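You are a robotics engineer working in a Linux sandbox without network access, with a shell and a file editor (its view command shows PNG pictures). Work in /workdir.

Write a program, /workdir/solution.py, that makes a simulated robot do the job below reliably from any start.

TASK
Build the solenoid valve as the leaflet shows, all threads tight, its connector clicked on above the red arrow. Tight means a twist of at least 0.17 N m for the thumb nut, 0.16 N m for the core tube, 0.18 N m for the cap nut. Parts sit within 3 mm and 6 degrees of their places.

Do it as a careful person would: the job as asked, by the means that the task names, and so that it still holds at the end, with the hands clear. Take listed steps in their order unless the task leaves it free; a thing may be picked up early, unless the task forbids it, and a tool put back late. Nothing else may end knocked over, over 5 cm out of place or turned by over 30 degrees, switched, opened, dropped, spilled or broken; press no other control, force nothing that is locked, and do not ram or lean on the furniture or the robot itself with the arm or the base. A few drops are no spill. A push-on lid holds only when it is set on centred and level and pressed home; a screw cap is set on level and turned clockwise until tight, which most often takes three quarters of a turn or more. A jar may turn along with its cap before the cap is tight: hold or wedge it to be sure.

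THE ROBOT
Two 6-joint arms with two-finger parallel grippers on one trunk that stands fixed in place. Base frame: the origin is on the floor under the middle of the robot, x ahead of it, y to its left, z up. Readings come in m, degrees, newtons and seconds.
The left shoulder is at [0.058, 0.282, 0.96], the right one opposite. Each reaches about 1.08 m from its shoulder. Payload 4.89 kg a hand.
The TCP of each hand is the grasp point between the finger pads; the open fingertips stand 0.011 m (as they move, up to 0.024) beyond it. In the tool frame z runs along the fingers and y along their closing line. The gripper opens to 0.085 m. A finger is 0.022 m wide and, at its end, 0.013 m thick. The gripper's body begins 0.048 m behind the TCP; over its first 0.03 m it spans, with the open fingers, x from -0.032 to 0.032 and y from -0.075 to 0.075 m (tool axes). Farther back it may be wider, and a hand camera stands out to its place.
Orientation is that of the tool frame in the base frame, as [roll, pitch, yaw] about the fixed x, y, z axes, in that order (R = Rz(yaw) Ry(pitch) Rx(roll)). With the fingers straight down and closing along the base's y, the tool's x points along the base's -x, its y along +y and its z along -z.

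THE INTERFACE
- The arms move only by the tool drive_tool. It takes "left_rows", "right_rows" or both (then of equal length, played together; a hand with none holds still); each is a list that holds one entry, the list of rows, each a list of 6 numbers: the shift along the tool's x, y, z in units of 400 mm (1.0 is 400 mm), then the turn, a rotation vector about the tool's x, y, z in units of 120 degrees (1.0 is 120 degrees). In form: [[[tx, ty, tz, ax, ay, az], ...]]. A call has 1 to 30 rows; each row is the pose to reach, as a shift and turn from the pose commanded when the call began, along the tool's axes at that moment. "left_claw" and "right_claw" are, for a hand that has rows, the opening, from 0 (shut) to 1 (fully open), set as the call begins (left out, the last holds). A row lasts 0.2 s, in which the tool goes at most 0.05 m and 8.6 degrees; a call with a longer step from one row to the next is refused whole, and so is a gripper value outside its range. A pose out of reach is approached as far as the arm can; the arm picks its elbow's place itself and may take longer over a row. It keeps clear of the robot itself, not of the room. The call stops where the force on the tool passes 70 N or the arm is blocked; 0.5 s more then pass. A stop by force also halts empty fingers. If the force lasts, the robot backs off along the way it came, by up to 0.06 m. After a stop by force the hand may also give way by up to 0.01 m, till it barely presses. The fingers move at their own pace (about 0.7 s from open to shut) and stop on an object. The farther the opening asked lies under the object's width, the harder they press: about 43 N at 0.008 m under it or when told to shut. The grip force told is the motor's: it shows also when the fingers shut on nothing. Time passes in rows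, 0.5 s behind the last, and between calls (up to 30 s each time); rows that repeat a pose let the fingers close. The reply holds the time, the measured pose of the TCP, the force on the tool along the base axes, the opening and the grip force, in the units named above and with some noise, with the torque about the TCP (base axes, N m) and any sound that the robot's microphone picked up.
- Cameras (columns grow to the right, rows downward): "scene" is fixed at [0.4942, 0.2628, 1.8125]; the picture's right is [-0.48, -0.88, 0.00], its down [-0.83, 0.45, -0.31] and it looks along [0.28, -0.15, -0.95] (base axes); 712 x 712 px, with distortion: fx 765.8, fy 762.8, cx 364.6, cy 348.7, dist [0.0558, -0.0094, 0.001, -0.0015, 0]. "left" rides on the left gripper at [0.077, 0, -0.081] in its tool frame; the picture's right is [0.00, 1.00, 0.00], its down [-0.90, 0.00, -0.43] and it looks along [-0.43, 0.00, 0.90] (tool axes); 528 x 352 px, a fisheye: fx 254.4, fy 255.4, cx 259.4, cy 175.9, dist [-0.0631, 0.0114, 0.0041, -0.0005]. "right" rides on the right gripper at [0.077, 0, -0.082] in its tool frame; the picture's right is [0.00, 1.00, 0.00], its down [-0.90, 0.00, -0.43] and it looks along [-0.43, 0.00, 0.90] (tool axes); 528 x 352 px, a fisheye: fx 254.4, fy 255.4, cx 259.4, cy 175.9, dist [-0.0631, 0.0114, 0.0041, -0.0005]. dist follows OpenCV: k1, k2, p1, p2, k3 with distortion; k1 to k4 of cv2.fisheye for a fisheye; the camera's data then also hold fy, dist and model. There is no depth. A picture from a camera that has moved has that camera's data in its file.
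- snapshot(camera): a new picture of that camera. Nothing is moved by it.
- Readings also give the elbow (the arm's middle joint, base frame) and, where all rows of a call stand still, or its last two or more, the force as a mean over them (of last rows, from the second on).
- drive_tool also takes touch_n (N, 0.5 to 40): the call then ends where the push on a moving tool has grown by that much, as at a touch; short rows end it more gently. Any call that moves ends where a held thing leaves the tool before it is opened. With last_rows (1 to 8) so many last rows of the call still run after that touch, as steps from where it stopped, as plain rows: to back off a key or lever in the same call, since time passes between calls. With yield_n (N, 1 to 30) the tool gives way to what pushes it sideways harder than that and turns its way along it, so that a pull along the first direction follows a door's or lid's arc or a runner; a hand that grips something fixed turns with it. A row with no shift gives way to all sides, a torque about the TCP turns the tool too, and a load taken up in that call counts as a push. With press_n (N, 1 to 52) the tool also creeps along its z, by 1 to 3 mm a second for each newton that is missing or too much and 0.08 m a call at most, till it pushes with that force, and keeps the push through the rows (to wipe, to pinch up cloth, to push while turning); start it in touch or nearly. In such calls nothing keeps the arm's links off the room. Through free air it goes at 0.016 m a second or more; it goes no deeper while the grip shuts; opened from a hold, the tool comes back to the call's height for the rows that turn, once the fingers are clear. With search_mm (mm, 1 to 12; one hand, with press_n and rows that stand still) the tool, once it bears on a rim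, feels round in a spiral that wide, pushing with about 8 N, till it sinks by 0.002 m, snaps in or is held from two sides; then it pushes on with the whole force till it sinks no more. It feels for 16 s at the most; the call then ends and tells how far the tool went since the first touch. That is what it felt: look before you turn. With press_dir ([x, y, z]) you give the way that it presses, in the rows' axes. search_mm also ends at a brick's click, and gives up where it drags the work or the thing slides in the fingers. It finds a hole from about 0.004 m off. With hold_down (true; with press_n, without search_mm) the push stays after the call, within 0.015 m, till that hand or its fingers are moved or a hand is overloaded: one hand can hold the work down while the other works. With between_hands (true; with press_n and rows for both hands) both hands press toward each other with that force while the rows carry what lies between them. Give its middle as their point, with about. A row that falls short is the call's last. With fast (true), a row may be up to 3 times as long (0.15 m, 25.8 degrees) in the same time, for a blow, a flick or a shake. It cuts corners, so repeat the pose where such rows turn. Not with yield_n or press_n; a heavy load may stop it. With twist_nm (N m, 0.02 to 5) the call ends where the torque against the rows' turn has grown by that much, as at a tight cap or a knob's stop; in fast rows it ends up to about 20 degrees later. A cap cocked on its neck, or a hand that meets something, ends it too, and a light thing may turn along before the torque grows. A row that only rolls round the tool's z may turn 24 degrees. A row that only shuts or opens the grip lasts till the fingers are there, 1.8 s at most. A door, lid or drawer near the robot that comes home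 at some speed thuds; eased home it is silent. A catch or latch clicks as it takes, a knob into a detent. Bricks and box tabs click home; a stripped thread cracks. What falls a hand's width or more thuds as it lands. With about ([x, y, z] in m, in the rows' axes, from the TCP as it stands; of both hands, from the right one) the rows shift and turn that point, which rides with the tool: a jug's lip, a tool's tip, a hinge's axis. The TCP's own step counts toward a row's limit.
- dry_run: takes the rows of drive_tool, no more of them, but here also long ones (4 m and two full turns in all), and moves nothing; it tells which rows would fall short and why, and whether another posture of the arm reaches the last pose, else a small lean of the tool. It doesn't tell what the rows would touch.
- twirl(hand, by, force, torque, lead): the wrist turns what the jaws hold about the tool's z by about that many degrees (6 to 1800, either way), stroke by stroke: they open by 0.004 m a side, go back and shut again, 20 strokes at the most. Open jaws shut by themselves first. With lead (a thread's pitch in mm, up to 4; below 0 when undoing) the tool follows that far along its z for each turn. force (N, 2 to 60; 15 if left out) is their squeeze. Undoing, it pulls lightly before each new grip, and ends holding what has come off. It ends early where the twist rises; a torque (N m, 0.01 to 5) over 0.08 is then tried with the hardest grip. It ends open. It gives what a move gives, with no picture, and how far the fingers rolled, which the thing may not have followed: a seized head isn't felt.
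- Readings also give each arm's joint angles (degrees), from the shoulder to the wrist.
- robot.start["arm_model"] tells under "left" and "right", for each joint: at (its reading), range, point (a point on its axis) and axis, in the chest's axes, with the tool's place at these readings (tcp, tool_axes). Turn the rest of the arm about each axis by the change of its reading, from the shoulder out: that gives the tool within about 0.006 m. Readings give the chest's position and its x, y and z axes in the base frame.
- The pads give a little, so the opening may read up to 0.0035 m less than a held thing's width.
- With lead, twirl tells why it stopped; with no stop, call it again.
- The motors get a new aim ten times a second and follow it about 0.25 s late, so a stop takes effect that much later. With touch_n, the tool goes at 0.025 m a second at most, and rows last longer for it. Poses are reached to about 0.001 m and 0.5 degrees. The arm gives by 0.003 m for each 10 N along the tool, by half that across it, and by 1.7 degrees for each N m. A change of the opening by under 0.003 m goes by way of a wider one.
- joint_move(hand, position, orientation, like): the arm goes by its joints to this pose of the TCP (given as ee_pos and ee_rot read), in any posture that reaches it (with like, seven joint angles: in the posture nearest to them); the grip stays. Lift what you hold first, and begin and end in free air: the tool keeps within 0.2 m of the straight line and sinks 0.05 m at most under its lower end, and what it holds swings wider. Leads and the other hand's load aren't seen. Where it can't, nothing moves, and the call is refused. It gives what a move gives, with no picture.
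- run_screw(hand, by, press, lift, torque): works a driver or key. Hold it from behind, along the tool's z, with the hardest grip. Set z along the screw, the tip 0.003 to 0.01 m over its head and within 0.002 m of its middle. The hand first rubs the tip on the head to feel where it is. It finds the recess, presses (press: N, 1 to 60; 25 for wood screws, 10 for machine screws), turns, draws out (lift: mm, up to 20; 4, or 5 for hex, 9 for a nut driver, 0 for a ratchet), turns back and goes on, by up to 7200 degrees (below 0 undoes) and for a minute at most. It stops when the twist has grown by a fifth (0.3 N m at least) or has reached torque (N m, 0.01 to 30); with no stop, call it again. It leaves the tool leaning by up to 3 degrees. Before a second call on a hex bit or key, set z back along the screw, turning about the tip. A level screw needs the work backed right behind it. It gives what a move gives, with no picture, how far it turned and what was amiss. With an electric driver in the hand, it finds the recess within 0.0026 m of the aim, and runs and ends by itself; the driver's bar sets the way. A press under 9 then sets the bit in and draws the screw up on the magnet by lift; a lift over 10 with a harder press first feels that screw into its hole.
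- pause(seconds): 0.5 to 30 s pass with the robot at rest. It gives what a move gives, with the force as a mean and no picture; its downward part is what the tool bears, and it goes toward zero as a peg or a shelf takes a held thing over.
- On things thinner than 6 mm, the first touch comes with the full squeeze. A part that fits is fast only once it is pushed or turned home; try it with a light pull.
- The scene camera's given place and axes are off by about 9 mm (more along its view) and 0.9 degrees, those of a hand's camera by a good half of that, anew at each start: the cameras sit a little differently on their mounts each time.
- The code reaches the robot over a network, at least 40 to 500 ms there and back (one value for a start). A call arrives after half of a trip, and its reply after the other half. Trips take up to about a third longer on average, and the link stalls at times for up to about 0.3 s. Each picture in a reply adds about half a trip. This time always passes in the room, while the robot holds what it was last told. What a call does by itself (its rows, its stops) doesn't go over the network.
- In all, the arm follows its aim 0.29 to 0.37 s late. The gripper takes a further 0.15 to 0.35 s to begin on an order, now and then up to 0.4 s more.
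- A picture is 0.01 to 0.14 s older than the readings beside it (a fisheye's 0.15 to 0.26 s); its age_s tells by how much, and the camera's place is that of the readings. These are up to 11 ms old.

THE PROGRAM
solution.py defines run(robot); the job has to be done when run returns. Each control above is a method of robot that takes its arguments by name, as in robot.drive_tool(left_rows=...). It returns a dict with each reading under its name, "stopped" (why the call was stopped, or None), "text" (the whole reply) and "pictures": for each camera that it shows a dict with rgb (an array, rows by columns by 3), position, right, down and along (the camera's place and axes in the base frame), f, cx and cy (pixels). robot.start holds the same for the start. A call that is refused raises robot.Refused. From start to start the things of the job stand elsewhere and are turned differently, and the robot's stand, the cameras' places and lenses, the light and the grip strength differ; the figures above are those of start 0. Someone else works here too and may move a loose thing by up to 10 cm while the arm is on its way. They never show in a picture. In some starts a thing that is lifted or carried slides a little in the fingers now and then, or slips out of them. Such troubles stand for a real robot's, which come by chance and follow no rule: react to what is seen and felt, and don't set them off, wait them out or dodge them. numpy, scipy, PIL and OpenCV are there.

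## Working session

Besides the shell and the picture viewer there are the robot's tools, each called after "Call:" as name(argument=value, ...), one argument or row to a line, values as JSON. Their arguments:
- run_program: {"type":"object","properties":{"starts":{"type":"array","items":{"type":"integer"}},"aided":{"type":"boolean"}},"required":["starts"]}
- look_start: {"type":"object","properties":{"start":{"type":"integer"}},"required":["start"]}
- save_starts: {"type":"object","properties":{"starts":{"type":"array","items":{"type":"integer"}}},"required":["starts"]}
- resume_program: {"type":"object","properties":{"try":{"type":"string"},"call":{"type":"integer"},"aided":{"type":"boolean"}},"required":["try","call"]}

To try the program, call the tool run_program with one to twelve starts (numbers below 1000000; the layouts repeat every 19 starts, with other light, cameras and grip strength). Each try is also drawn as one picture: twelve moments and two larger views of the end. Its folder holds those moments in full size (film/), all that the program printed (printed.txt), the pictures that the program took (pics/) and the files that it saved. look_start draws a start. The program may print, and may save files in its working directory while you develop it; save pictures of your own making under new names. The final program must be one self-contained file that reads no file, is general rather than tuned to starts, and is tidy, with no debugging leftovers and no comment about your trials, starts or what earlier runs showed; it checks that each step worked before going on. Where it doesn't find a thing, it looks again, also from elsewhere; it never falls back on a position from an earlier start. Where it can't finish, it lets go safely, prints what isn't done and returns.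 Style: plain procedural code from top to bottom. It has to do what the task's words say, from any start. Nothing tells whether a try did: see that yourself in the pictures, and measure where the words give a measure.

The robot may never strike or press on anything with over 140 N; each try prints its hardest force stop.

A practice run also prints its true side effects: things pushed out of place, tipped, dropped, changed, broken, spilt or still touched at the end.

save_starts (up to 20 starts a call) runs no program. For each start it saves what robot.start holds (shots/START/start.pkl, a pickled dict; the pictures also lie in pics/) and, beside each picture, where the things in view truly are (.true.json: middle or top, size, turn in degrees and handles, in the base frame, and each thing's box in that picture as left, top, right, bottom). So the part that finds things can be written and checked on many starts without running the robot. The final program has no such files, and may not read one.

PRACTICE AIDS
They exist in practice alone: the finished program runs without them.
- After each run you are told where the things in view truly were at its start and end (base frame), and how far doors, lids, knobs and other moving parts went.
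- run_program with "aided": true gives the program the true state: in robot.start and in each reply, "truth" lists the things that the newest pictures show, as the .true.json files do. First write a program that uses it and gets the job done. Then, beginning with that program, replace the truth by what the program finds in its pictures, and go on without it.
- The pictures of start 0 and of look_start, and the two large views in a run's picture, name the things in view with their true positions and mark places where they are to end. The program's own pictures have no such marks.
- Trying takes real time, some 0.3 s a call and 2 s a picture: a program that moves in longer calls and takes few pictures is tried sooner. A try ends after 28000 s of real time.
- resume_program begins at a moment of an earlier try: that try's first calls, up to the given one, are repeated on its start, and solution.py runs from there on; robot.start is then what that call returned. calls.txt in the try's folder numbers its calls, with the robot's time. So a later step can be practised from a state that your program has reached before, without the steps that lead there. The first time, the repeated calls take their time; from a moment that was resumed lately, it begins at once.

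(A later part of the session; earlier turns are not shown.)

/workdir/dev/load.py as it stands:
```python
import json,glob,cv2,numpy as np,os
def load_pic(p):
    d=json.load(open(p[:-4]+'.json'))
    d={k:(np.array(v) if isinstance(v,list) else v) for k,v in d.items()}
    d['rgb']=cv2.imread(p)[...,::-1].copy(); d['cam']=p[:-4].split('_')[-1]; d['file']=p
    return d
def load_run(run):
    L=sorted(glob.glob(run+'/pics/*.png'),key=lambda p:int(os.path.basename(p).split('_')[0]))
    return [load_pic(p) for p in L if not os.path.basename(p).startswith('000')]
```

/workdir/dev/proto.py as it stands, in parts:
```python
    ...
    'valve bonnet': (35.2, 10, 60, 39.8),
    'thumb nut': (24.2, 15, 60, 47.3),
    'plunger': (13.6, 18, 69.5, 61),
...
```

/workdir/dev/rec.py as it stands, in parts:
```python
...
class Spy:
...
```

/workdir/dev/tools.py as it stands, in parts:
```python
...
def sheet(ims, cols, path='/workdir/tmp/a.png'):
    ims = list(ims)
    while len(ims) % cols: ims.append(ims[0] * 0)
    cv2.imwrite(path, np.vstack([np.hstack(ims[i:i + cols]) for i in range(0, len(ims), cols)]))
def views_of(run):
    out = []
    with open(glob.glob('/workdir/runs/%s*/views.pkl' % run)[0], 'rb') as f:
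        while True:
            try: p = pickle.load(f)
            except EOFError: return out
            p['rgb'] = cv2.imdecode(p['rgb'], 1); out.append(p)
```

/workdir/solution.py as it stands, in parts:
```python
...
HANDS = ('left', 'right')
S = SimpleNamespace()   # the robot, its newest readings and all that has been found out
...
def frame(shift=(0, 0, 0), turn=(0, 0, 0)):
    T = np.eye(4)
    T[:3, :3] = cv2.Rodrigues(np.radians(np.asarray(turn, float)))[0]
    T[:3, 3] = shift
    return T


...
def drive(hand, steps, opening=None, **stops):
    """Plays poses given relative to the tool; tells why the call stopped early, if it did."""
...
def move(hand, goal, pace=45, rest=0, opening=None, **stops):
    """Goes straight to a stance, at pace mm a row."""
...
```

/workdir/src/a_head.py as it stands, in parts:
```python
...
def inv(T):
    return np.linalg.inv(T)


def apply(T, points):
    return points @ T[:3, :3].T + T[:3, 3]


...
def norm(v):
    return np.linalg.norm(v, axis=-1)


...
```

View /workdir/runs/011_start4/film.png

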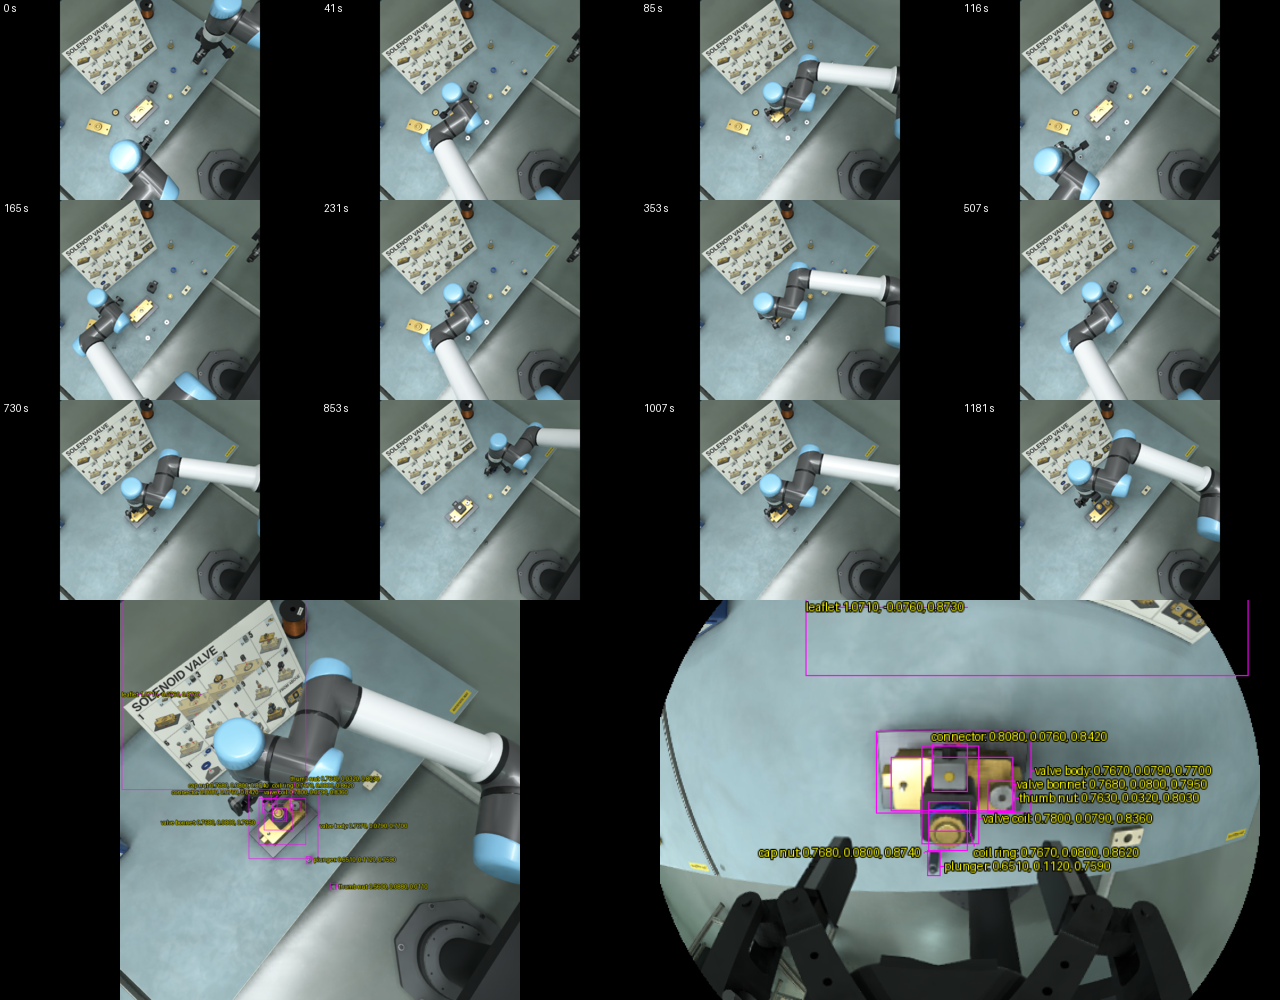

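```bash
cd /workdir && cat > dev/lg.sh <<'E'
#!/bin/bash
# lg.sh run from to
awk -v a=$2 -v b=$3 '{if ($1!="#") n=$1; if (n>=a && n<=b) print}' runs/$1/log.txt | sed "s/the force on the tool changed by as much as wa.*/TOUCH/; s/'left_claw'/c/; s/'right_claw'/c/; s/  */ /g; s/ T \[[^]]*\]//; s/drive //" | cut -c1-${4:-200}
E
chmod +x dev/lg.sh; dev/lg.sh 011_start4 214 219; dev/lg.sh 011_start4 226 228 330; dev/lg.sh 011_start4 251 256;  dev/lg.sh 011_start4 261 267 300; dev/lg.sh 011_start4 288 293 300
cat > tmp/q.py <<'E'
import sys; sys.path.insert(0,'dev')
from tools import *
vs=views_of('011_start4')
ims=[]
for p in vs:
    if 214<=p['n']<=325 and p['tag'].split()[0] in('held','hover','down','twirl'):
        im=p['rgb'][60:352,120:400,::-1].copy(); cv2.putText(im,'%d %s'%(p['n'],p['tag'][:12]),(3,14),0,0.5,(0,0,255),1); ims.append(im)
        print(p['n'],[(t['name'][:7],t['centre'],t['tilt']) for t in p['truth'] if t['name'] in('thumb nut','plunger')])
sheet(ims,5)
E
python3 tmp/q.py
```

```text
214 307.1 r {c: 0.191} 3 [0. 0. 0. 0. 0. 0.] -> [624.9 40.4 779.1] [179.8, -0.1, -150.1] F [0.15, 0.19, 0.01] g 24.8 32.3 
# held [-0.24 0. 39.61] 24.8
216 308.6 r 3 [ 0. 0.1 -20. 0. 0. 0. ] -> [625.4 41. 798.8] [179.8, -0.1, -150.1] F [-0.3, 0.0, -1.0] g 24.8 32.3 
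217 309.6 r 2 [ 0.1 0.2 -70.3 0. 0. 0. ] -> [624.8 41.9 868.5] [179.8, -0.2, -150.1] F [0.2, -0.5, -1.1] g 24.8 32.0 
218 312.0 r 8 [-169.7 1. -1.2 0.2 -0.2 -0.1] -> [770.5 127.9 869.2] [179.8, -0.1, -150.0] F [0.3, -0.5, -0.1] g 24.8 32.1 
219 313.5 r 4 [-0.6 -1. 18.1 0.2 -0.1 -0. ] -> [771.7 125.9 852.1] [-179.7, 0.5, -150.0] F [-0.17, -0.17, -0.53] g 24.8 31.8 
# hover
226 320.9 r {'touch_n': 3} 5 [0.1 0.1 8. 0. 0. 0. ] -> [770.6 127.7 834.3] [-179.4, 0.3, -150.1] F [0.4, 0.1, -1.5] g 24.8 31.5 stopped in row 5 (right hand): TOUCH
# down [-0.21 0.18 55.21] [ 0.4 0.1 -1.5] True
228 353.0 twirl r {'by': 360, 'lead': 1.0, 'torque': 0.25} -> [769.9 127.4 834.3] [-179.2, 0.2, -120.5] F [0.0, 0.03, 0.75] g 0.2 26.3 heard: thud, thud | fingers rolled: 330.0 | strokes: 3 | stopped: the grip shut on nothing
# twirl the grip shut on nothing [-0.83 0.06 55.21] ['heard: thud, thud', 'fingers rolled: 330.0', 'strokes: 3', 'stopped: the grip shut on nothing']
251 386.0 l {c: 0.191} 3 [0. 0. 0. 0. 0. 0.] -> [652.1 166.7 777.4] [-179.8, -0.2, 104.9] F [-0.11, -0.16, -0.14] g 24.6 26.0 
# held [-0.6 0. 38.77] 24.6
253 387.3 l 2 [ 0.1 -0.1 -20. 0. 0. 0. ] -> [651.4 167.7 797.2] [-179.8, -0.4, 104.9] F [-1.0, 0.7, 0.0] g 24.6 26.1 
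254 388.6 l 2 [ 0.5 -0.2 -70.2 0. 0. 0. ] -> [649.9 167. 868.4] [-179.7, -0.6, 104.9] F [0.7, 0.0, 0.0] g 24.6 26.3 
255 391.6 l 9 [-160.2 74.6 -1.1 -0.3 -0.6 -0.1] -> [765.4 31.1 867.2] [179.9, 0.3, 104.9] F [1.0, -0.3, 0.0] g 24.6 32.7 
256 393.1 l 4 [ 0.9 -2.1 17.8 0.1 0.3 -0.1] -> [762. 31.8 849.4] [-179.9, -0.1, 105.4] F [0.0, -0.22, -0.96] g 24.6 32.6 
# hover
261 397.9 l {'touch_n': 3} 5 [-0. -0. 8. 0. 0. 0.] -> [763.2 31.7 836.9] [179.7, -0.3, 105.4] F [0.2, 0.0, -0.6] g 24.6 32.6 stopped in row 4 (left hand): TOUCH
# down [ 0.27 0.04 59.5 ] [ 0.2 0. -0.6] True
263 427.6 twirl l {'by': 360, 'lead': 1.0, 'torque': 0.25} -> [762.4 31.7 836. ] [179.6, -0.4, 105.3] F [-0.01, 0.15, 0.21] g 37.7 0.0 fingers rolled: 360.0 | strokes: 4
# twirl None [-0.48 0.12 58.6 ] ['fingers rolled: 360.0', 'strokes: 4']
265 456.6 twirl l {'by': 360, 'lead': 1.0, 'torque': 0.25} -> [761.9 32.7 835.5] [179.3, -0.6, 105.1] F [0.62, -0.45, 0.04] g 37.7 0.1 fingers rolled: 360.0 | strokes: 4
# twirl None [-0.82 1.3 58.1 ] ['fingers rolled: 360.0', 'strokes: 4']
267 458.5 twirl l {'by': 360, 'lead': 1.0, 'torque': 0.25} -> [761.5 31.9 838.2] [179.3, -0.6, 105.1] F [-1.32, 0.23, 3.57] g 0.0 26.6 fingers rolled: 0.0 | strokes: 0 | stopped: the grip shut on nothing
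# twirl the grip shut on nothing [-1.22 0.5 60.8 ] ['fingers rolled: 0.0', 'strokes: 0', 'stopped: the grip shut on nothing']
288 487.8 l {c: 0.066} 3 [0. 0. 0. 0. 0. 0.] -> [655.7 112.7 781.5] [-180.0, 0.0, 104.7] F [0.13, -0.06, -0.07] g 14.1 23.9 
# held [ 0.23 0. 42.87] 14.1
290 489.1 l 2 [ 0. -0. -20. 0. 0. 0.] -> [656. 113.6 802.3] [-180.0, 0.0, 104.7] F [-0.9, -0.1, 1.1] g 5.4 0.1 
291 490.1 l 2 [ 0. -0. -69.2 0. 0. 0. ] -> [656.9 114. 817.9] [-180.0, 0.0, 104.7] F [0.2, 0.3, -0.2] g 5.4 0.1 stopped in row 2 (left hand): the held thing left the tool; the commanded pose is now the measured one
292 492.2 l 7 [-61.5 98.5 -53.6 -0. -0. -0.3] -> [766.6 78.4 872.1] [-180.0, 0.0, 104.7] F [0.9, 0.9, -0.2] g 5.4 0.0 
293 493.5 l 3 [ 0.8 1.4 9.1 -0. -0. -0.3] -> [768.8 78.9 863. ] [180.0, 0.0, 105.2] F [0.06, -0.04, -0.44] g 5.4 0.0 
# hover
215 [('plunger', [0.655, 0.113, 0.759], 0), ('thumb n', [0.625, 0.041, 0.752], 0), ('thumb n', [0.651, 0.166, 0.751], 0)]
220 [('plunger', [0.655, 0.113, 0.759], 0), ('thumb n', [0.772, 0.126, 0.824], 1), ('thumb n', [0.651, 0.166, 0.751], 0)]
227 [('plunger', [0.655, 0.113, 0.759], 0), ('thumb n', [0.771, 0.128, 0.82], 2), ('thumb n', [0.651, 0.166, 0.751], 0)]
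229 [('plunger', [0.655, 0.113, 0.759], 0), ('thumb n', [0.56, 0.088, 0.011], 61), ('thumb n', [0.651, 0.166, 0.751], 0)]
252 [('plunger', [0.655, 0.113, 0.759], 0), ('thumb n', [0.56, 0.088, 0.011], 61), ('thumb n', [0.652, 0.166, 0.751], 0)]
257 [('plunger', [0.655, 0.113, 0.759], 0), ('thumb n', [0.56, 0.088, 0.011], 61), ('thumb n', [0.762, 0.031, 0.823], 0)]
262 [('plunger', [0.655, 0.113, 0.759], 0), ('thumb n', [0.56, 0.088, 0.011], 61), ('thumb n', [0.763, 0.031, 0.81], 0)]
264 [('plunger', [0.655, 0.113, 0.759], 0), ('thumb n', [0.56, 0.088, 0.011], 61), ('thumb n', [0.763, 0.032, 0.804], 0)]
266 [('plunger', [0.655, 0.113, 0.759], 0), ('thumb n', [0.56, 0.088, 0.011], 61), ('thumb n', [0.763, 0.032, 0.803], 0)]
268 [('plunger', [0.655, 0.113, 0.759], 0), ('thumb n', [0.56, 0.088, 0.011], 61), ('thumb n', [0.763, 0.032, 0.803], 0)]
289 [('plunger', [0.656, 0.113, 0.76], 0), ('thumb n', [0.56, 0.088, 0.011], 61), ('thumb n', [0.763, 0.032, 0.803], 0)]
294 [('plunger', [0.651, 0.112, 0.759], 0), ('thumb n', [0.56, 0.088, 0.011], 61), ('thumb n', [0.763, 0.032, 0.803], 0)]
```

View /workdir/tmp/a.png

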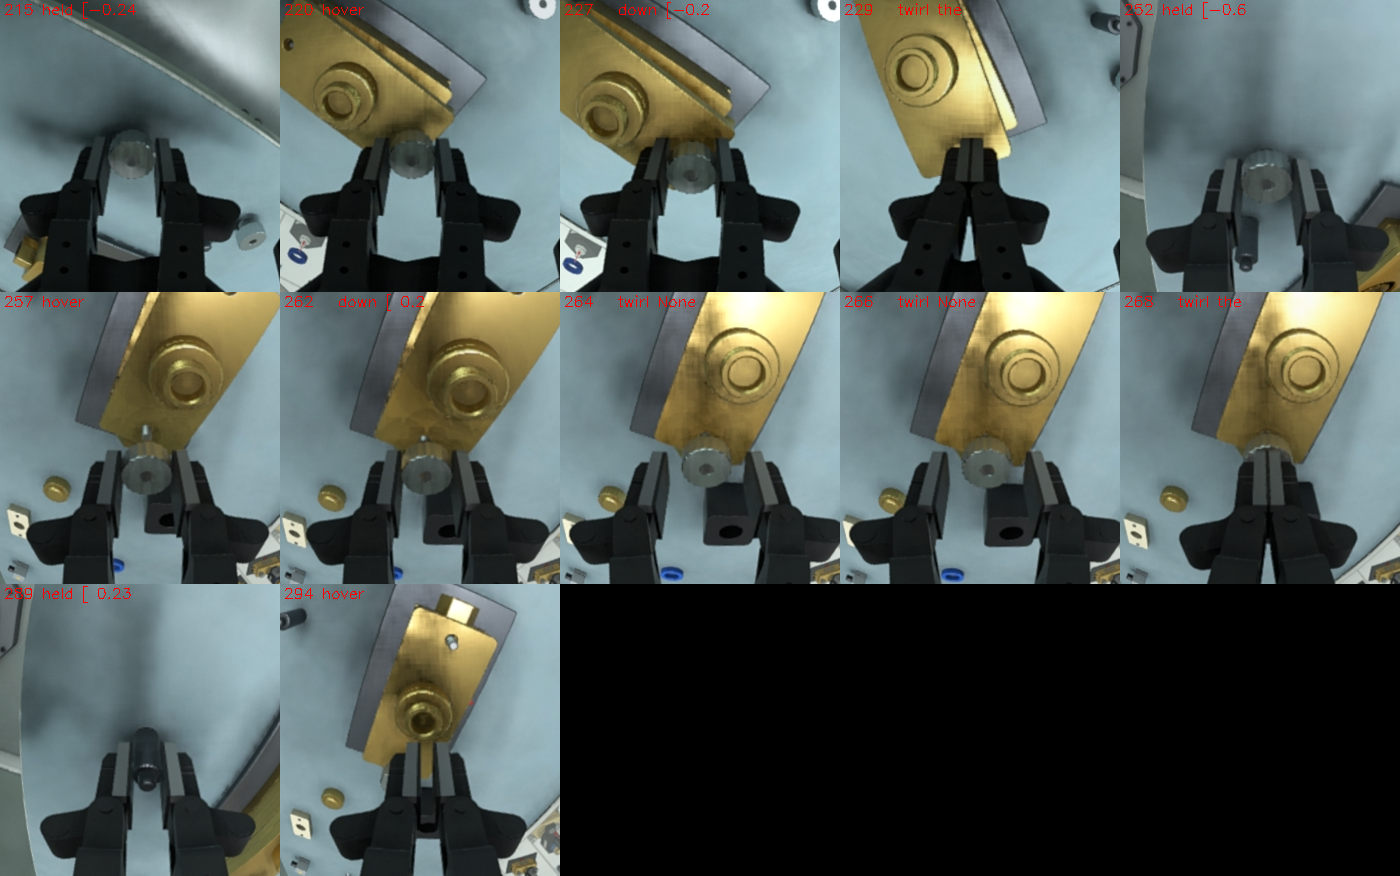

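```bash
cd /workdir && dev/lg.sh 011_start4 194 200; dev/lg.sh 011_start4 221 225; dev/lg.sh 011_start4 463 477 | grep -v "^#"| sed -n '1p;3p;10,20p'; echo; grep -v "^\[{" runs/011_start23/printed.txt | grep -v "centre\|hover\|placed\|found" | cut -c1-130 | sed 's/the twist at the wrist rose to the torque asked for/TIGHT/g; s/fingers rolled/roll/; s/  */ /g' | head -100; grep "left the tool" runs/011_start23/log.txt | cut -c1-100
```

```text
194 278.6 l 2 [ 0.1 -0.7 2.4 0. 0. 0. ] -> [767.6 80.1 835.2] [-179.9, 0.0, -117.6] F [-2.6, 4.3, 14.3] g 35.5 27.9 
195 279.7 l 2 [ 0.1 -0.4 2. 0. 0. 0. ] -> [767.7 80.1 834.9] [-179.9, 0.2, -117.4] F [-2.5, 5.3, 16.5] g 36.2 27.3 
196 280.8 l 2 [ 0.3 -0.3 1.7 0. 0. 0. ] -> [767.8 79.7 833.2] [-179.9, 0.2, -117.4] F [-4.0, 5.7, 16.9] g 35.3 27.3 
# centre [0.6, 0.73, 0.73, 0.41, 0.43, 0.02]
197 281.9 l {'touch_n': 3} 5 [0. 0. 8. 0. 0. 0.] -> [767.5 79.8 831.4] [-180.0, 0.0, -117.6] F [0.5, 0.0, -4.2] g 35.3 27.1 stopped in row 3 (left hand): TOUCH
# down [-0.42 0.04 60.2 ] [ 0.5 0. -4.2] True
199 283.9 l {c: 0.508} 3 [0. 0. 0. 0. 0. 0.] -> [768. 79.7 831.9] [-180.0, 0.0, -117.6] F [-0.16, 0.03, -0.99] g 43.1 0.0 
200 284.7 l 1 [ 0. -0. -6. 0. 0. 0.] -> [767.9 79.6 838. ] [-180.0, 0.0, -117.6] F [0.2, -1.0, -0.4] g 43.1 0.0 
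221 314.8 r 2 [ 0.2 1.7 11. 0. 0. 0. ] -> [770.8 126.8 846.1] [-179.6, 0.6, -150.1] F [0.6, -2.4, 9.6] g 24.8 32.0 
222 315.9 r 2 [-0.1 0.5 5. 0. 0. 0. ] -> [771.9 126.9 845.4] [-179.6, 0.8, -150.1] F [-0.4, -3.3, 16.2] g 24.8 32.7 
223 316.9 r 2 [1. 1. 4.3 0. 0. 0. ] -> [771.3 127.4 841.7] [-179.4, 0.9, -150.1] F [0.8, -5.5, 16.7] g 24.8 32.7 
224 318.2 r 2 [ 0.7 0.3 -0. -0.1 0.2 0. ] -> [770.9 127.6 841.3] [-179.4, 0.9, -150.1] F [2.2, -5.1, 15.6] g 24.8 32.2 
225 319.3 r 2 [ 0.5 -0. -0. 0. 0.1 0. ] -> [770.7 127.6 840.9] [-179.4, 0.5, -150.1] F [3.7, -0.6, 15.3] g 24.8 32.5 
# centre [1.65, 0.51, 1.37, 0.86, 0.54, 0.15]
463 821.6 r {'touch_n': 3} 5 [-0. -0. 8. 0. 0. 0.] -> [767.7 78.3 887.8] [179.9, 0.0, 174.8] F [0.3, 0.0, -2.9] g 43.8 32.4 
465 824.7 r {'touch_n': 3} 6 [0. 0. 8. 0. 0. 0.] -> [767.5 79.6 880.3] [179.9, 0.0, 174.8] F [0.3, 0.1, -1.4] g 43.8 32.4 
472 832.2 r 2 [ 0.6 -0.4 -0. 0.1 0.1 0. ] -> [767. 79.1 880. ] [179.9, 0.0, 174.8] F [0.2, -1.2, -2.6] g 43.8 32.5 
473 833.4 r {'touch_n': 3} 5 [-0. -0. 8. 0. 0. 0.] -> [766.6 78.7 878.5] [-180.0, 0.0, 174.8] F [0.0, -0.9, -2.7] g 43.8 32.5 stopped in row 3 (right hand): TOUCH
475 835.3 r {c: 0.612} 3 [0. 0. 0. 0. 0. 0.] -> [766.6 78.7 878.8] [-180.0, 0.0, 174.8] F [-0.03, 0.08, -0.82] g 51.6 0.1 
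476 836.2 r 1 [ 0. -0. -25.4 0. 0. 0. ] -> [766.6 80.3 903.8] [-180.0, 0.0, 174.8] F [-1.1, -0.4, 0.1] g 51.6 0.1 
477 838.1 r {c: 1.0} 3 [0. 0. 0. 0. 0. 0.] -> [766.6 80.4 904.2] [179.9, 0.0, 174.8] F [-0.07, 0.11, 0.01] g 85.4 0.0 

[2 4s] survey left
[15 21s] survey right
[45 66s] calibrated left [766.71 78.83 739.25] 84.59914212297174 [2.09 2.55 1.09] 0.729507945220702
[64 108s] calibrated right [766.76 79.78 740.18] 84.41741913901778 [0.79 2.35 0.71] 0.7274364170653199
[66 123s] pick strainer left
[82 148s] held [ 0.41 0. 35.05] 17.6
[97 168s] down [-0.47 -0.13 30.9 ] [ 0.1 1.4 -0.7] False
[110 184s] pick diaphragm left
[127 212s] held [ 0.08 0. 32.15] 12.0
[141 230s] down [ 0.56 -0.73 39.2 ] [-0.3 -0.5 -1. ] True
[146 236s] pick large spring left
[155 253s] held [-0.1 0. 29.95] 16.5
[170 273s] down [ 0.12 0.44 49.8 ] [-0.2 -0.4 0.3] True
[175 279s] pick valve bonnet left
[192 307s] held [-0.29 0. 32.45] 36.0
[207 327s] down [-0.23 -0.25 54. ] [ 0.2 0.9 -4.6] False
[208 329s] down [ 0.47 -0.25 47.1 ] [-0.4 0.5 -4.9] False
[217 341s] down [ 0.13 -0.23 45.6 ] [ 0.1 -0.5 -5. ] True
[224 351s] pick thumb nut right
[240 377s] held [ 1.16 0. 39.62] 24.7
[252 392s] down [-0.41 -0.77 54.31] [-0.9 -0.5 0.2] False
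[254 396s] down [ 0.29 0.73 45.81] [0.8 0.3 0.8] False
[257 400s] down [-0.71 -0.97 45.11] [-1.3 -0.3 0.6] False
[266 411s] down [ 0.39 0.86 43.91] [-0.5 -0.1 0.5] False
[269 416s] twirl the jaws are shut, and hold nothing [-0.01 -0.27 44.21] ['roll: 0.0', 'strokes: 0', 'stopped: the jaw
[276 427s] pick thumb nut left
[284 442s] held [-0.17 0. 38.95] 24.7
[299 462s] down [ 0.27 0.19 53.1 ] [-0.2 0.4 0. ] False
[300 464s] down [ 0.37 -0.01 45.4 ] [ 0.1 -0.1 0.3] False
[301 465s] down [ 0.47 0.29 43.9 ] [0.2 0. 0.6] False
[309 476s] twirl the jaws are shut, and hold nothing [ 0.37 0.39 45.7 ] ['roll: 0.0', 'strokes: 0', 'stopped: the jaw
[314 482s] pick plunger left
[330 508s] held [-0.09 0. 41.55] 14.4
[338 518s] down [-0.34 -0.51 68.3 ] [ 0.9 -0.4 -0.5] True
[345 529s] pick small spring right
[360 553s] held [ 0.37 0. 28.02] 11.2
[369 567s] down [ 0.86 -0.48 97.2 ] [-0.5 0.2 1.3] True
[374 573s] pick core tube right
[383 590s] held [-0.5 0. 64.62] 18.599999999999998
[398 612s] down [ -0.23 -0.33 102.71] [-0.1 0.4 -1.2] False
[399 614s] down [ -0.23 -0.63 100.81] [-0.3 0.5 -0.3] True
[401 636s] twirl the grip shut on nothing [-0.62 -0.46 99.2 ] ['roll: 120.0', 'strokes: 2', 'stopped: the grip shut on
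[406 642s] pick valve coil right
[423 669s] held [ 0.54 0. 44.42] 44.0
[432 681s] down [ -0.62 0.87 130. ] [-1.8 0.3 -1.6] False
[434 684s] down [ 0.68 0.37 127.2 ] [-0.5 -0.1 -0.1] True
[438 688s] pick coil ring right
[453 713s] held [ 0.09 0. 25.42] 31.6
[468 734s] down [ -0.06 0.27 121.1 ] [ 0.3 -0.2 0.6] True
[473 740s] pick cap nut right
[490 767s] held [-0.35 0. 26.12] 27.799999999999997
[505 786s] down [ 0.14 -0.48 137.5 ] [0.5 0.9 0.7] True
[507 818s] twirl None [ 0.64 -1.12 136.2 ] ['roll: 360.0', 'strokes: 4']
[509 849s] twirl None [ 0.33 -1.05 135.3 ] ['roll: 360.0', 'strokes: 4']
[511 882s] twirl None [ 0.5 -1.28 134.11] ['roll: 360.0', 'strokes: 4']
[513 914s] twirl None [ 0.35 -1.28 133.21] ['roll: 360.0', 'strokes: 4']
[515 948s] twirl None [ 0.41 -1.37 131.91] ['roll: 360.0', 'strokes: 4']
[517 981s] twirl None [ 0.31 -1.32 131.11] ['roll: 360.0', 'strokes: 4']
[519 1013s] twirl None [ 0.85 -1.03 129.01] ['roll: 360.0', 'strokes: 4']
[521 1046s] twirl None [ 1.87 -1.27 128.11] ['roll: 360.0', 'strokes: 4']
[526 1051s] pick connector right
[542 1078s] held [-0.13 0. 39.22] 26.0
[558 1102s] down [-0.03 0.57 93.2 ] [ 1.3 -1.2 -0.1] True
[560 1105s] press 8 [-0.08 0.23 92. ] [1.86 0.34 6.43] []
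[561 1108s] press 15 [ 0.06 0.2 89.2 ] [ 1. 0.19 12.4 ] ['heard: snap']
[562 1110s] press 25 [ 0.13 0.3 89.1 ] [ 0.47 -0.88 23.08] []
243 379.2 drive r  2 [ -0.4  -0.5 -69.2   0.    0.    0. ] -> [626.   40.7 805.7] [-179.6, 0.2, -149
288 445.4 drive l  9 [-159.8   72.3   -0.2   -0.     0.1   -0.1] -> [651.6 165.8 868. ] [-180.0, 0.0
```

```bash
cd /workdir && cat > dev/t3.py <<'E'

def run(robot):
    S.robot = Spy(robot); S.last = robot.start; S.mount = {h: np.eye(4) for h in HANDS}
    move('right', [500, -420, 1000, 0, 0]); h = 'left'
    move(h, [770, 287, 900, 0, 0], rest=2)
    out = {}
    def series(name, rows, n):
        L = out.setdefault(name, [])
        for i in range(n):
            drive(h, rows); L.append([*np.array(S.last[h + '_ee_pos']) * 1000, *S.last[h + '_ee_rot'], *S.last[h + '_joint angles']])
    series('still', [np.eye(4)], 3)
    series('y', [frame((0, .15, 0))], 22); series('y', [frame((0, -.15, 0))], 22)
    series('x', [frame((.15, 0, 0))], 22); series('x', [frame((-.15, 0, 0))], 22)
    series('away', [frame((3, 3, -3)), frame((0.15, .15, 0)), frame((0.15, .15, 0))], 18)
    series('up', [frame((0, 0, -3)), frame((-0.15, -.15, 0)), frame((-0.15, -.15, 0))], 18)
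    series('z', [frame((0, 0, 2))], 14)
    series('wrist', [frame((0, 0, -242), (0.035, 0, 0)) @ frame((0, 0, 242))], 16)
    _pickle.dump(out, open('t3.pkl', 'wb'))
E
cat src/*.py dev/rec.py dev/t3.py > solution.py
```

```text
(no output)
```

Call:
run_program(
  starts=[4,0,1,3],
  aided=true,
)

```text
start 4: the program ran to its end; ended at 158 s after 159 calls; force stops 0; side effects: none; picture: runs/012_start4/film.png
truly, at the start (base frame, m): valve body middle [0.767, 0.079, 0.77], turned 85.0 degrees; strainer middle [0.697, 0.323, 0.748], turned 7.0 degrees; diaphragm middle [0.877, 0.171, 0.748], turned -161.0 degrees; large spring middle [0.754, 0.313, 0.748], turned 173.0 degrees; valve bonnet middle [0.89, 0.284, 0.755], turned 22.0 degrees; plunger middle [0.655, 0.113, 0.759], turned -97.0 degrees; small spring middle [0.732, -0.33, 0.747], turned -15.0 degrees; valve coil middle [0.812, -0.07, 0.761], turned 11.0 degrees; coil ring middle [0.788, -0.224, 0.744], turned -174.0 degrees; thumb nut middle [0.626, 0.041, 0.751], turned 29.0 degrees; thumb nut middle [0.651, 0.166, 0.751], turned 169.0 degrees; core tube middle [0.896, -0.334, 0.777], turned 173.0 degrees; cap nut middle [0.702, -0.086, 0.747], turned -82.0 degrees; connector middle [0.637, -0.32, 0.755], turned -104.0 degrees
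truly, at the end (base frame, m): valve body middle [0.767, 0.079, 0.77], turned 85.0 degrees; strainer middle [0.697, 0.323, 0.748], turned 7.0 degrees; diaphragm middle [0.877, 0.171, 0.748], turned -161.0 degrees; large spring middle [0.754, 0.313, 0.748], turned 173.0 degrees; valve bonnet middle [0.89, 0.284, 0.755], turned 22.0 degrees; plunger middle [0.655, 0.113, 0.759], turned -97.0 degrees; small spring middle [0.732, -0.33, 0.747], turned -15.0 degrees; valve coil middle [0.812, -0.07, 0.761], turned 11.0 degrees; coil ring middle [0.788, -0.224, 0.744], turned -174.0 degrees; thumb nut middle [0.626, 0.041, 0.751], turned 29.0 degrees; thumb nut middle [0.651, 0.166, 0.751], turned 169.0 degrees; core tube middle [0.896, -0.334, 0.777], turned 173.0 degrees; cap nut middle [0.702, -0.086, 0.747], turned -82.0 degrees; connector middle [0.637, -0.32, 0.755], turned -104.0 degrees; parts bin middle [1.135, 0.44, 0.785], turned -90.0 degrees; seal packet middle [1.155, 0.44, 0.764], turned -90.0 degrees

start 0: the program ran to its end; ended at 167 s after 159 calls; force stops 0; side effects: none; picture: runs/012_start0/film.png
truly, at the start (base frame, m): valve body middle [0.775, 0.136, 0.77], turned -17.0 degrees; strainer middle [0.643, 0.008, 0.748], turned -50.0 degrees; diaphragm middle [0.829, 0.361, 0.748], turned -73.0 degrees; large spring middle [0.797, 0.426, 0.748], turned -179.0 degrees; valve bonnet middle [0.671, 0.365, 0.755], turned 61.0 degrees; plunger middle [0.841, -0.124, 0.759], turned -3.0 degrees; small spring middle [0.829, -0.241, 0.747], turned 36.0 degrees; valve coil middle [0.729, -0.04, 0.761], turned 53.0 degrees; coil ring middle [0.755, -0.179, 0.744], turned 22.0 degrees; thumb nut middle [0.761, 0.356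, 0.751], turned 53.0 degrees; thumb nut middle [0.647, 0.139, 0.751], turned -143.0 degrees; core tube middle [0.888, -0.299, 0.777], turned 84.0 degrees; cap nut middle [0.828, -0.39, 0.747], turned 43.0 degrees; connector middle [0.673, -0.254, 0.755], turned 178.0 degrees
truly, at the end (base frame, m): valve body middle [0.775, 0.136, 0.77], turned -17.0 degrees; strainer middle [0.643, 0.008, 0.748], turned -50.0 degrees; diaphragm middle [0.829, 0.361, 0.748], turned -73.0 degrees; large spring middle [0.797, 0.426, 0.748], turned -179.0 degrees; valve bonnet middle [0.671, 0.365, 0.755], turned 61.0 degrees; plunger middle [0.841, -0.124, 0.759], turned -3.0 degrees; small spring middle [0.829, -0.241, 0.747], turned 36.0 degrees; valve coil middle [0.729, -0.04, 0.761], turned 53.0 degrees; coil ring middle [0.755, -0.179, 0.744], turned 22.0 degrees; thumb nut middle [0.761, 0.356, 0.751], turned 53.0 degrees; thumb nut middle [0.647, 0.139, 0.751], turned -143.0 degrees; core tube middle [0.888, -0.299, 0.777], turned 84.0 degrees; cap nut middle [0.828, -0.39, 0.747], turned 43.0 degrees; connector middle [0.673, -0.254, 0.755], turned 178.0 degrees; parts bin middle [1.135, 0.44, 0.785], turned -90.0 degrees; seal packet middle [1.155, 0.44, 0.764], turned -90.0 degrees

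start 1: the program ran to its end; ended at 208 s after 159 calls; force stops 0; side effects: none; picture: runs/012_start1/film.png
truly, at the start (base frame, m): valve body middle [0.825, 0.127, 0.77], turned -159.0 degrees; strainer middle [0.87, 0.237, 0.748], turned -88.0 degrees; diaphragm middle [0.841, 0.305, 0.748], turned 101.0 degrees; large spring middle [0.761, 0.287, 0.748], turned -103.0 degrees; valve bonnet middle [0.826, 0.466, 0.755], turned 20.0 degrees; plunger middle [0.642, 0.194, 0.759], turned -19.0 degrees; small spring middle [0.801, -0.159, 0.747], turned 91.0 degrees; valve coil middle [0.652, -0.016, 0.761], turned -141.0 degrees; coil ring middle [0.848, -0.287, 0.744], turned -96.0 degrees; thumb nut middle [0.7, 0.392, 0.751], turned -27.0 degrees; thumb nut middle [0.793, -0.116, 0.751], turned -27.0 degrees; core tube middle [0.731, -0.101, 0.777], turned -75.0 degrees; cap nut middle [0.719, -0.409, 0.747], turned 93.0 degrees; connector middle [0.666, -0.222, 0.755], turned 19.0 degrees
truly, at the end (base frame, m): valve body middle [0.825, 0.127, 0.77], turned -159.0 degrees; strainer middle [0.87, 0.237, 0.748], turned -88.0 degrees; diaphragm middle [0.841, 0.305, 0.748], turned 101.0 degrees; large spring middle [0.761, 0.287, 0.748], turned -103.0 degrees; valve bonnet middle [0.826, 0.466, 0.755], turned 20.0 degrees; plunger middle [0.642, 0.194, 0.759], turned -19.0 degrees; small spring middle [0.801, -0.159, 0.747], turned 91.0 degrees; valve coil middle [0.652, -0.016, 0.761], turned -141.0 degrees; coil ring middle [0.848, -0.287, 0.744], turned -96.0 degrees; thumb nut middle [0.7, 0.392, 0.751], turned -27.0 degrees; thumb nut middle [0.793, -0.116, 0.751], turned -27.0 degrees; core tube middle [0.731,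 -0.101, 0.777], turned -75.0 degrees; cap nut middle [0.719, -0.409, 0.747], turned 93.0 degrees; connector middle [0.666, -0.222, 0.755], turned 19.0 degrees; leaflet middle [1.051, 0.002, 0.873], turned -87.0 degrees; parts bin middle [1.135, 0.49, 0.785], turned -90.0 degrees

start 3: the program ran to its end; ended at 158 s after 159 calls; force stops 0; side effects: none; picture: runs/012_start3/film.png
truly, at the start (base frame, m): valve body middle [0.8, 0.173, 0.77], turned 91.0 degrees; strainer middle [0.719, 0.278, 0.748], turned -83.0 degrees; diaphragm middle [0.946, 0.248, 0.748], turned 175.0 degrees; large spring middle [0.85, 0.297, 0.748], turned 121.0 degrees; valve bonnet middle [0.919, 0.428, 0.755], turned 40.0 degrees; plunger middle [0.904, -0.055, 0.759], turned -23.0 degrees; small spring middle [0.826, -0.161, 0.747], turned -117.0 degrees; valve coil middle [0.901, -0.204, 0.761], turned -154.0 degrees; coil ring middle [0.75, -0.313, 0.744], turned -136.0 degrees; thumb nut middle [0.708, 0.122, 0.751], turned 145.0 degrees; thumb nut middle [0.692, 0.322, 0.751], turned 167.0 degrees; core tube middle [0.793, -0.048, 0.777], turned -95.0 degrees; cap nut middle [1.037, -0.392, 0.747], turned 56.0 degrees; connector middle [0.804, -0.218, 0.755], turned 163.0 degrees
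truly, at the end (base frame, m): valve body middle [0.8, 0.173, 0.77], turned 91.0 degrees; strainer middle [0.719, 0.278, 0.748], turned -83.0 degrees; diaphragm middle [0.946, 0.248, 0.748], turned 175.0 degrees; large spring middle [0.85, 0.297, 0.748], turned 121.0 degrees; valve bonnet middle [0.919, 0.428, 0.755], turned 40.0 degrees; plunger middle [0.904, -0.055, 0.759], turned -23.0 degrees; small spring middle [0.826, -0.161, 0.747], turned -117.0 degrees; valve coil middle [0.901, -0.204, 0.761], turned -154.0 degrees; coil ring middle [0.75, -0.313, 0.744], turned -136.0 degrees; thumb nut middle [0.708, 0.122, 0.751], turned 145.0 degrees; thumb nut middle [0.692, 0.322, 0.751], turned 167.0 degrees; core tube middle [0.793, -0.048, 0.777], turned -95.0 degrees; cap nut middle [1.037, -0.392, 0.747], turned 56.0 degrees; connector middle [0.804, -0.218, 0.755], turned 163.0 degrees; leaflet middle [1.121, 0.085, 0.873], turned -86.0 degrees
```

```bash
cd /workdir && python3 - <<'E'
import pickle, numpy as np
np.set_printoptions(precision=1, suppress=True, linewidth=250)
o=pickle.load(open('runs/012_start4/t3.pkl','rb'))
z=np.array(o['still'][0])
for k,v in o.items():
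    v=np.array(v)-z; print(k)
    for i in range(3): print('  ','xyz'[i],' '.join('%.1f'%a for a in v[:,i]))
    if k in('y','wrist'): print('   j0',' '.join('%.1f'%a for a in v[:,6]))
E
```

```text
still
   x 0.0 0.0 0.0
   y 0.0 0.0 0.0
   z 0.0 0.0 0.0
y
   x 0.0 -0.5 -0.6 -0.6 -0.6 -0.6 -1.3 -1.3 -1.3 -1.3 -1.3 -1.3 -1.3 -1.3 -1.3 -1.3 -1.1 -0.6 -0.5 -0.5 -0.5 -1.0 -1.1 -1.1 -1.1 -1.8 -1.8 -1.9 -1.9 -1.9 -1.8 -1.2 -1.2 -1.2 -1.2 -1.2 -1.2 -1.2 -1.2 -0.7 -1.2 -1.2 -1.2 -1.2
   y -0.1 1.0 0.9 0.9 0.9 0.9 1.7 1.6 1.6 1.6 1.6 1.6 1.6 1.6 1.6 1.6 3.1 2.3 2.6 2.5 2.5 2.9 3.0 3.0 3.0 2.5 2.5 2.5 2.5 2.5 2.5 1.7 1.7 1.7 1.7 1.7 1.7 1.7 1.7 0.9 0.3 0.4 0.4 0.4
   z 1.0 1.0 2.1 2.1 2.1 2.1 1.9 1.9 1.9 1.9 1.9 1.9 1.9 1.9 1.9 1.9 1.0 1.3 2.1 2.2 2.1 2.0 2.1 2.0 2.0 2.0 2.1 2.1 2.1 2.1 2.1 1.8 1.9 1.9 1.8 1.9 1.9 1.9 1.9 2.1 0.9 1.0 0.9 0.9
   j0 0.0 0.0 0.0 0.0 0.0 0.0 -0.1 -0.1 -0.1 -0.1 -0.1 -0.1 -0.1 -0.1 -0.1 -0.1 -0.2 -0.1 -0.1 -0.1 -0.1 -0.2 -0.2 -0.2 -0.2 -0.2 -0.2 -0.2 -0.2 -0.2 -0.2 -0.1 -0.1 -0.1 -0.1 -0.1 -0.1 -0.1 -0.1 0.0 0.0 0.0 0.0 0.0
x
   x -0.6 -1.1 -1.2 -1.2 -1.2 -1.2 -1.2 -1.9 -1.9 -1.9 -1.9 -1.9 -1.9 -1.9 -1.9 -2.7 -2.7 -2.7 -2.7 -2.7 -2.7 -2.7 -2.7 -2.7 -2.7 -2.7 -2.7 -2.7 -2.7 -2.7 -2.7 -2.7 -2.7 -2.7 -2.7 -2.0 -2.0 -2.0 -2.0 -2.0 -1.3 -1.3 -1.3 -1.3
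   y 0.7 0.3 0.3 0.3 0.3 0.3 0.3 1.2 1.1 1.1 1.1 1.1 1.1 1.1 1.1 0.4 0.5 0.5 0.5 0.5 0.5 0.5 0.5 0.5 0.5 0.5 0.5 0.5 0.5 0.5 0.5 0.5 0.5 0.5 0.5 1.0 1.0 1.0 1.0 1.0 0.2 0.3 0.3 0.3
   z 1.9 2.1 2.1 2.1 2.1 2.1 2.1 2.1 2.1 2.1 2.1 2.1 2.1 2.1 2.1 2.1 2.0 2.0 2.0 2.0 2.0 2.0 2.0 2.0 2.0 2.0 2.0 2.0 2.0 2.0 2.0 2.0 2.0 2.0 2.0 2.0 2.0 2.0 2.0 2.0 1.9 1.9 1.9 1.9
away
   x -1.3 -1.7 -1.6 -2.0 -1.8 -1.9 -2.0 -1.6 -2.1 -1.7 -2.2 -1.6 -1.8 -2.6 -2.5 -1.8 -2.9 -3.1
   y 0.4 0.7 0.4 1.4 0.9 1.0 1.2 0.9 1.1 2.6 1.6 1.5 1.7 2.2 1.8 2.6 2.6 2.7
   z 1.1 2.2 2.1 1.1 1.3 1.4 1.5 1.4 2.2 2.5 2.5 1.7 1.7 1.5 0.6 2.0 2.0 2.1
up
   x -3.1 -2.5 -2.7 -2.7 -2.8 -2.5 -2.5 -2.4 -1.9 -1.2 -1.2 -1.9 -1.9 -1.2 -2.1 -2.0 -0.8 -0.9
   y 2.8 2.0 1.8 1.8 1.8 1.9 1.7 1.7 2.4 1.4 1.5 1.1 1.2 1.8 1.2 1.2 0.9 0.9
   z 1.5 1.9 1.9 2.0 1.9 1.0 2.1 1.8 2.2 2.4 2.3 1.0 1.1 1.2 1.9 1.9 2.4 1.9
z
   x -0.7 -0.9 -0.8 -0.9 -0.9 -0.8 -0.7 -1.0 -1.1 -1.4 -1.4 -1.5 -1.5 -1.6
   y 1.1 0.9 0.9 1.0 1.0 0.9 1.0 0.9 1.1 0.7 0.8 0.8 0.9 0.9
   z -0.1 -1.8 -4.1 -6.0 -8.2 -10.4 -12.0 -13.4 -15.8 -18.0 -20.2 -21.6 -24.0 -26.5
wrist
   x -0.8 -0.7 -1.5 -1.6 -1.6 -1.6 -1.6 -1.6 -1.6 -1.6 -0.9 -0.8 -0.8 -1.1 -1.1 -1.1
   y 0.0 0.1 0.8 0.7 0.8 0.8 0.8 0.8 -0.7 -0.6 0.3 0.2 -1.2 -1.2 -1.2 -1.2
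   z -26.6 -26.6 -26.4 -26.5 -26.5 -26.5 -26.5 -26.5 -25.4 -25.4 -25.7 -26.6 -26.7 -25.4 -25.4 -25.4
   j0 0.0 0.0 0.0 0.0 0.0 0.0 0.0 0.0 0.1 0.1 -0.2 -0.2 -0.1 -0.1 -0.1 -0.1
```

```bash
cd /workdir && cat > tmp/q.py <<'E'
import sys; sys.path.insert(0,'dev')
from tools import *
for run in ('011_start4','011_start23'):
    vs=views_of(run); name=None; print(run)
    L=open('runs/%s/log.txt'%run).read()
    order=[l[7:].rsplit(' ',1)[0] for l in L.split('\n') if l.startswith('# pick')]
    k=-1; line=''
    for p in vs:
        tag=p['tag'].split()[0] if p['tag'].split() else ''
        if tag=='held': k+=1; print(line); line='%-13s'%order[k]
        if tag in('held','hover','down','placed','centre') and k>=0:
            ts=[t for t in p['truth'] if t['name']==order[k]]
            if not ts: line+=' %s: -'%tag; continue
            t=min(ts,key=lambda t:norm(np.array(t['centre'])*1000-p['tool'][:3,3]))
            c=np.array(t['centre'])*1000
            if tag=='placed': line+=' | end %s z%s tilt %d'%(c[:2],np.array(t['foot_top_z'])*1000-740,t['tilt'])
            else: line+=' %s %s t%d'%(tag[:2],np.round(apply(inv(p['tool']),c),1),t['tilt'])
    print(line)
E
python3 tmp/q.py | sed 's/  */ /g'
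```

```text
011_start4

strainer he [ 0.9 -0.1 25.2] t0 ho [ 0.9 0.1 26. ] t0 do [ 1.1 -0.1 25.4] t0 | end [767. 80.] z[16. 33.] tilt 0
diaphragm he [ 0.3 -0.1 21.7] t0 ho [ 0.6 0.1 22.3] t0 do [ 1. 0.6 22.1] t1 | end [767. 80.] z[34. 51.] tilt 0
large spring he [ 1.6 0.3 20.1] t0 ho [ 1. 0.1 20.2] t0 do [ 1.3 0.2 20.7] t0 | end [767. 80.] z[39. 56.] tilt 0
valve bonnet he [ 1.3 -0.2 16.2] t0 ho [ 0.9 0.1 20.9] t0 do [ 0.9 0.1 16.4] t1 | end [767. 79.] z[60. 90.] tilt 0
thumb nut he [-0.4 0.4 27.1] t0 ho [-0.1 0.1 28.1] t1 do [-0.4 0.2 14.3] t2 | end [651. 166.] z[ 0. 22.] tilt 0
thumb nut he [-0.7 -0.2 26.4] t0 ho [-0.8 -0.2 26.4] t0 do [-0.8 -0.5 26.9] t0 | end [763. 32.] z[52. 74.] tilt 0
plunger he [ 0.2 0.4 21.5] t0 ho [ 62.8 -105. 104. ] t0 ce [ 62.1 -103.8 79.8] t0 | end [651. 112.] z[ 0. 39.] tilt 0
small spring he [-0.3 -0.3 19.6] t0 ho [-0.4 -0. 19.9] t0 ce [-0. -0.3 20.9] t0 | end [767. 80.] z[62. 77.] tilt 0
core tube he [-1.2 -0.1 26.9] t0 ho [-0.8 -0.1 26.8] t0 do [-0.4 0. 27. ] t0 | end [767. 79.] z[ 62. 136.] tilt 0
valve coil he [-13.2 -0.3 22.5] t0 ho [-12.7 -0.4 22.1] t0 do [-12.4 0.4 22.5] t0 | end [779. 78.] z[ 75. 117.] tilt 0
coil ring he [-0.6 0.3 19.4] t0 ho [-0.1 0.2 19.7] t0 do [-0.1 0.3 20.4] t0 | end [766. 79.] z[117. 126.] tilt 0
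cap nut he [-0.1 0.4 18.6] t1 ho [-0.3 0.5 19.4] t1 do [-0.7 0.2 18.7] t1 | end [767. 80.] z[126. 141.] tilt 0
connector he [ 5.2 -0.2 23. ] t0 ho [ 5.5 0.3 23. ] t0 do [ 5.2 -0.1 23. ] t0 | end [808. 76.] z[ 87. 117.] tilt 0
011_start23

strainer he [ 0.5 -0.6 25.3] t0 ho [ 0.4 -0.5 25.9] t0 ce [ 0.8 -0.3 25.4] t1 | end [768. 80.] z[16. 33.] tilt 0
diaphragm he [-0.6 0.2 22.4] t0 ho [-0.6 -0.2 22.7] t0 do [-0.6 -0.1 22.6] t0 | end [767. 79.] z[34. 56.] tilt 8
large spring he [ 0.1 -0. 20.2] t0 ho [ 0.2 0.5 21.3] t0 do [-0.3 -0.2 21. ] t2 | end [768. 78.] z[39. 56.] tilt 0
valve bonnet he [-0.1 -0.1 16.7] t0 ho [-0.6 -0.2 16.3] t0 do [-0.3 0.9 16.3] t1 | end [767. 79.] z[40. 70.] tilt 0
thumb nut he [ 1.3 0.2 28.8] t0 ho [ 86.7 93. 101.2] t0 ce [86.5 92.8 74.1] t0 | end [651. 166.] z[ 0. 22.] tilt 0
thumb nut he [ 0.5 0.1 27.2] t0 ho [ 95.1 -144.4 100.6] t180 ce [ 95.6 -143.8 69.9] t180 | end [599. 86.] z[ 0. 22.] tilt 180
plunger he [ 1.1 0.2 20.8] t0 ho [ 0.6 -0.2 21.7] t1 do [ 1.6 0. 21.1] t1 | end [769. 74.] z[ 61. 105.] tilt 20
small spring he [ 0.5 -0.7 20.2] t0 ho [ 0.5 -0. 20. ] t1 do [-0. -0.3 20.4] t1 | end [717. 322.] z[-1. 13.] tilt 90
core tube he [-0.9 0.4 27.8] t0 ho [-0.7 -0.6 27.7] t1 do [-0.1 -0.4 27.6] t1 | end [766. 79.] z[ 66. 140.] tilt 0
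valve coil he [-13.7 -0.4 23.6] t0 ho [-14. -0.5 23.1] t0 do [-13.2 -0.8 23.8] t0 | end [780. 78.] z[ 79. 121.] tilt 0
coil ring he [-0.7 -0.5 20.6] t0 ho [-0.7 -0.3 21. ] t0 do [-0.2 -0. 20.7] t0 | end [767. 80.] z[121. 130.] tilt 0
cap nut he [-0.4 -0.6 18.3] t0 ho [-0.7 0.4 18.7] t0 do [-0.4 -0.3 18.8] t0 | end [767. 79.] z[128. 143.] tilt 0
connector he [ 4.4 0.3 24.4] t0 ho [ 5. -0.2 24.7] t0 do [ 5. 0.2 24.6] t0 | end [808. 76.] z[ 89. 119.] tilt 0
```

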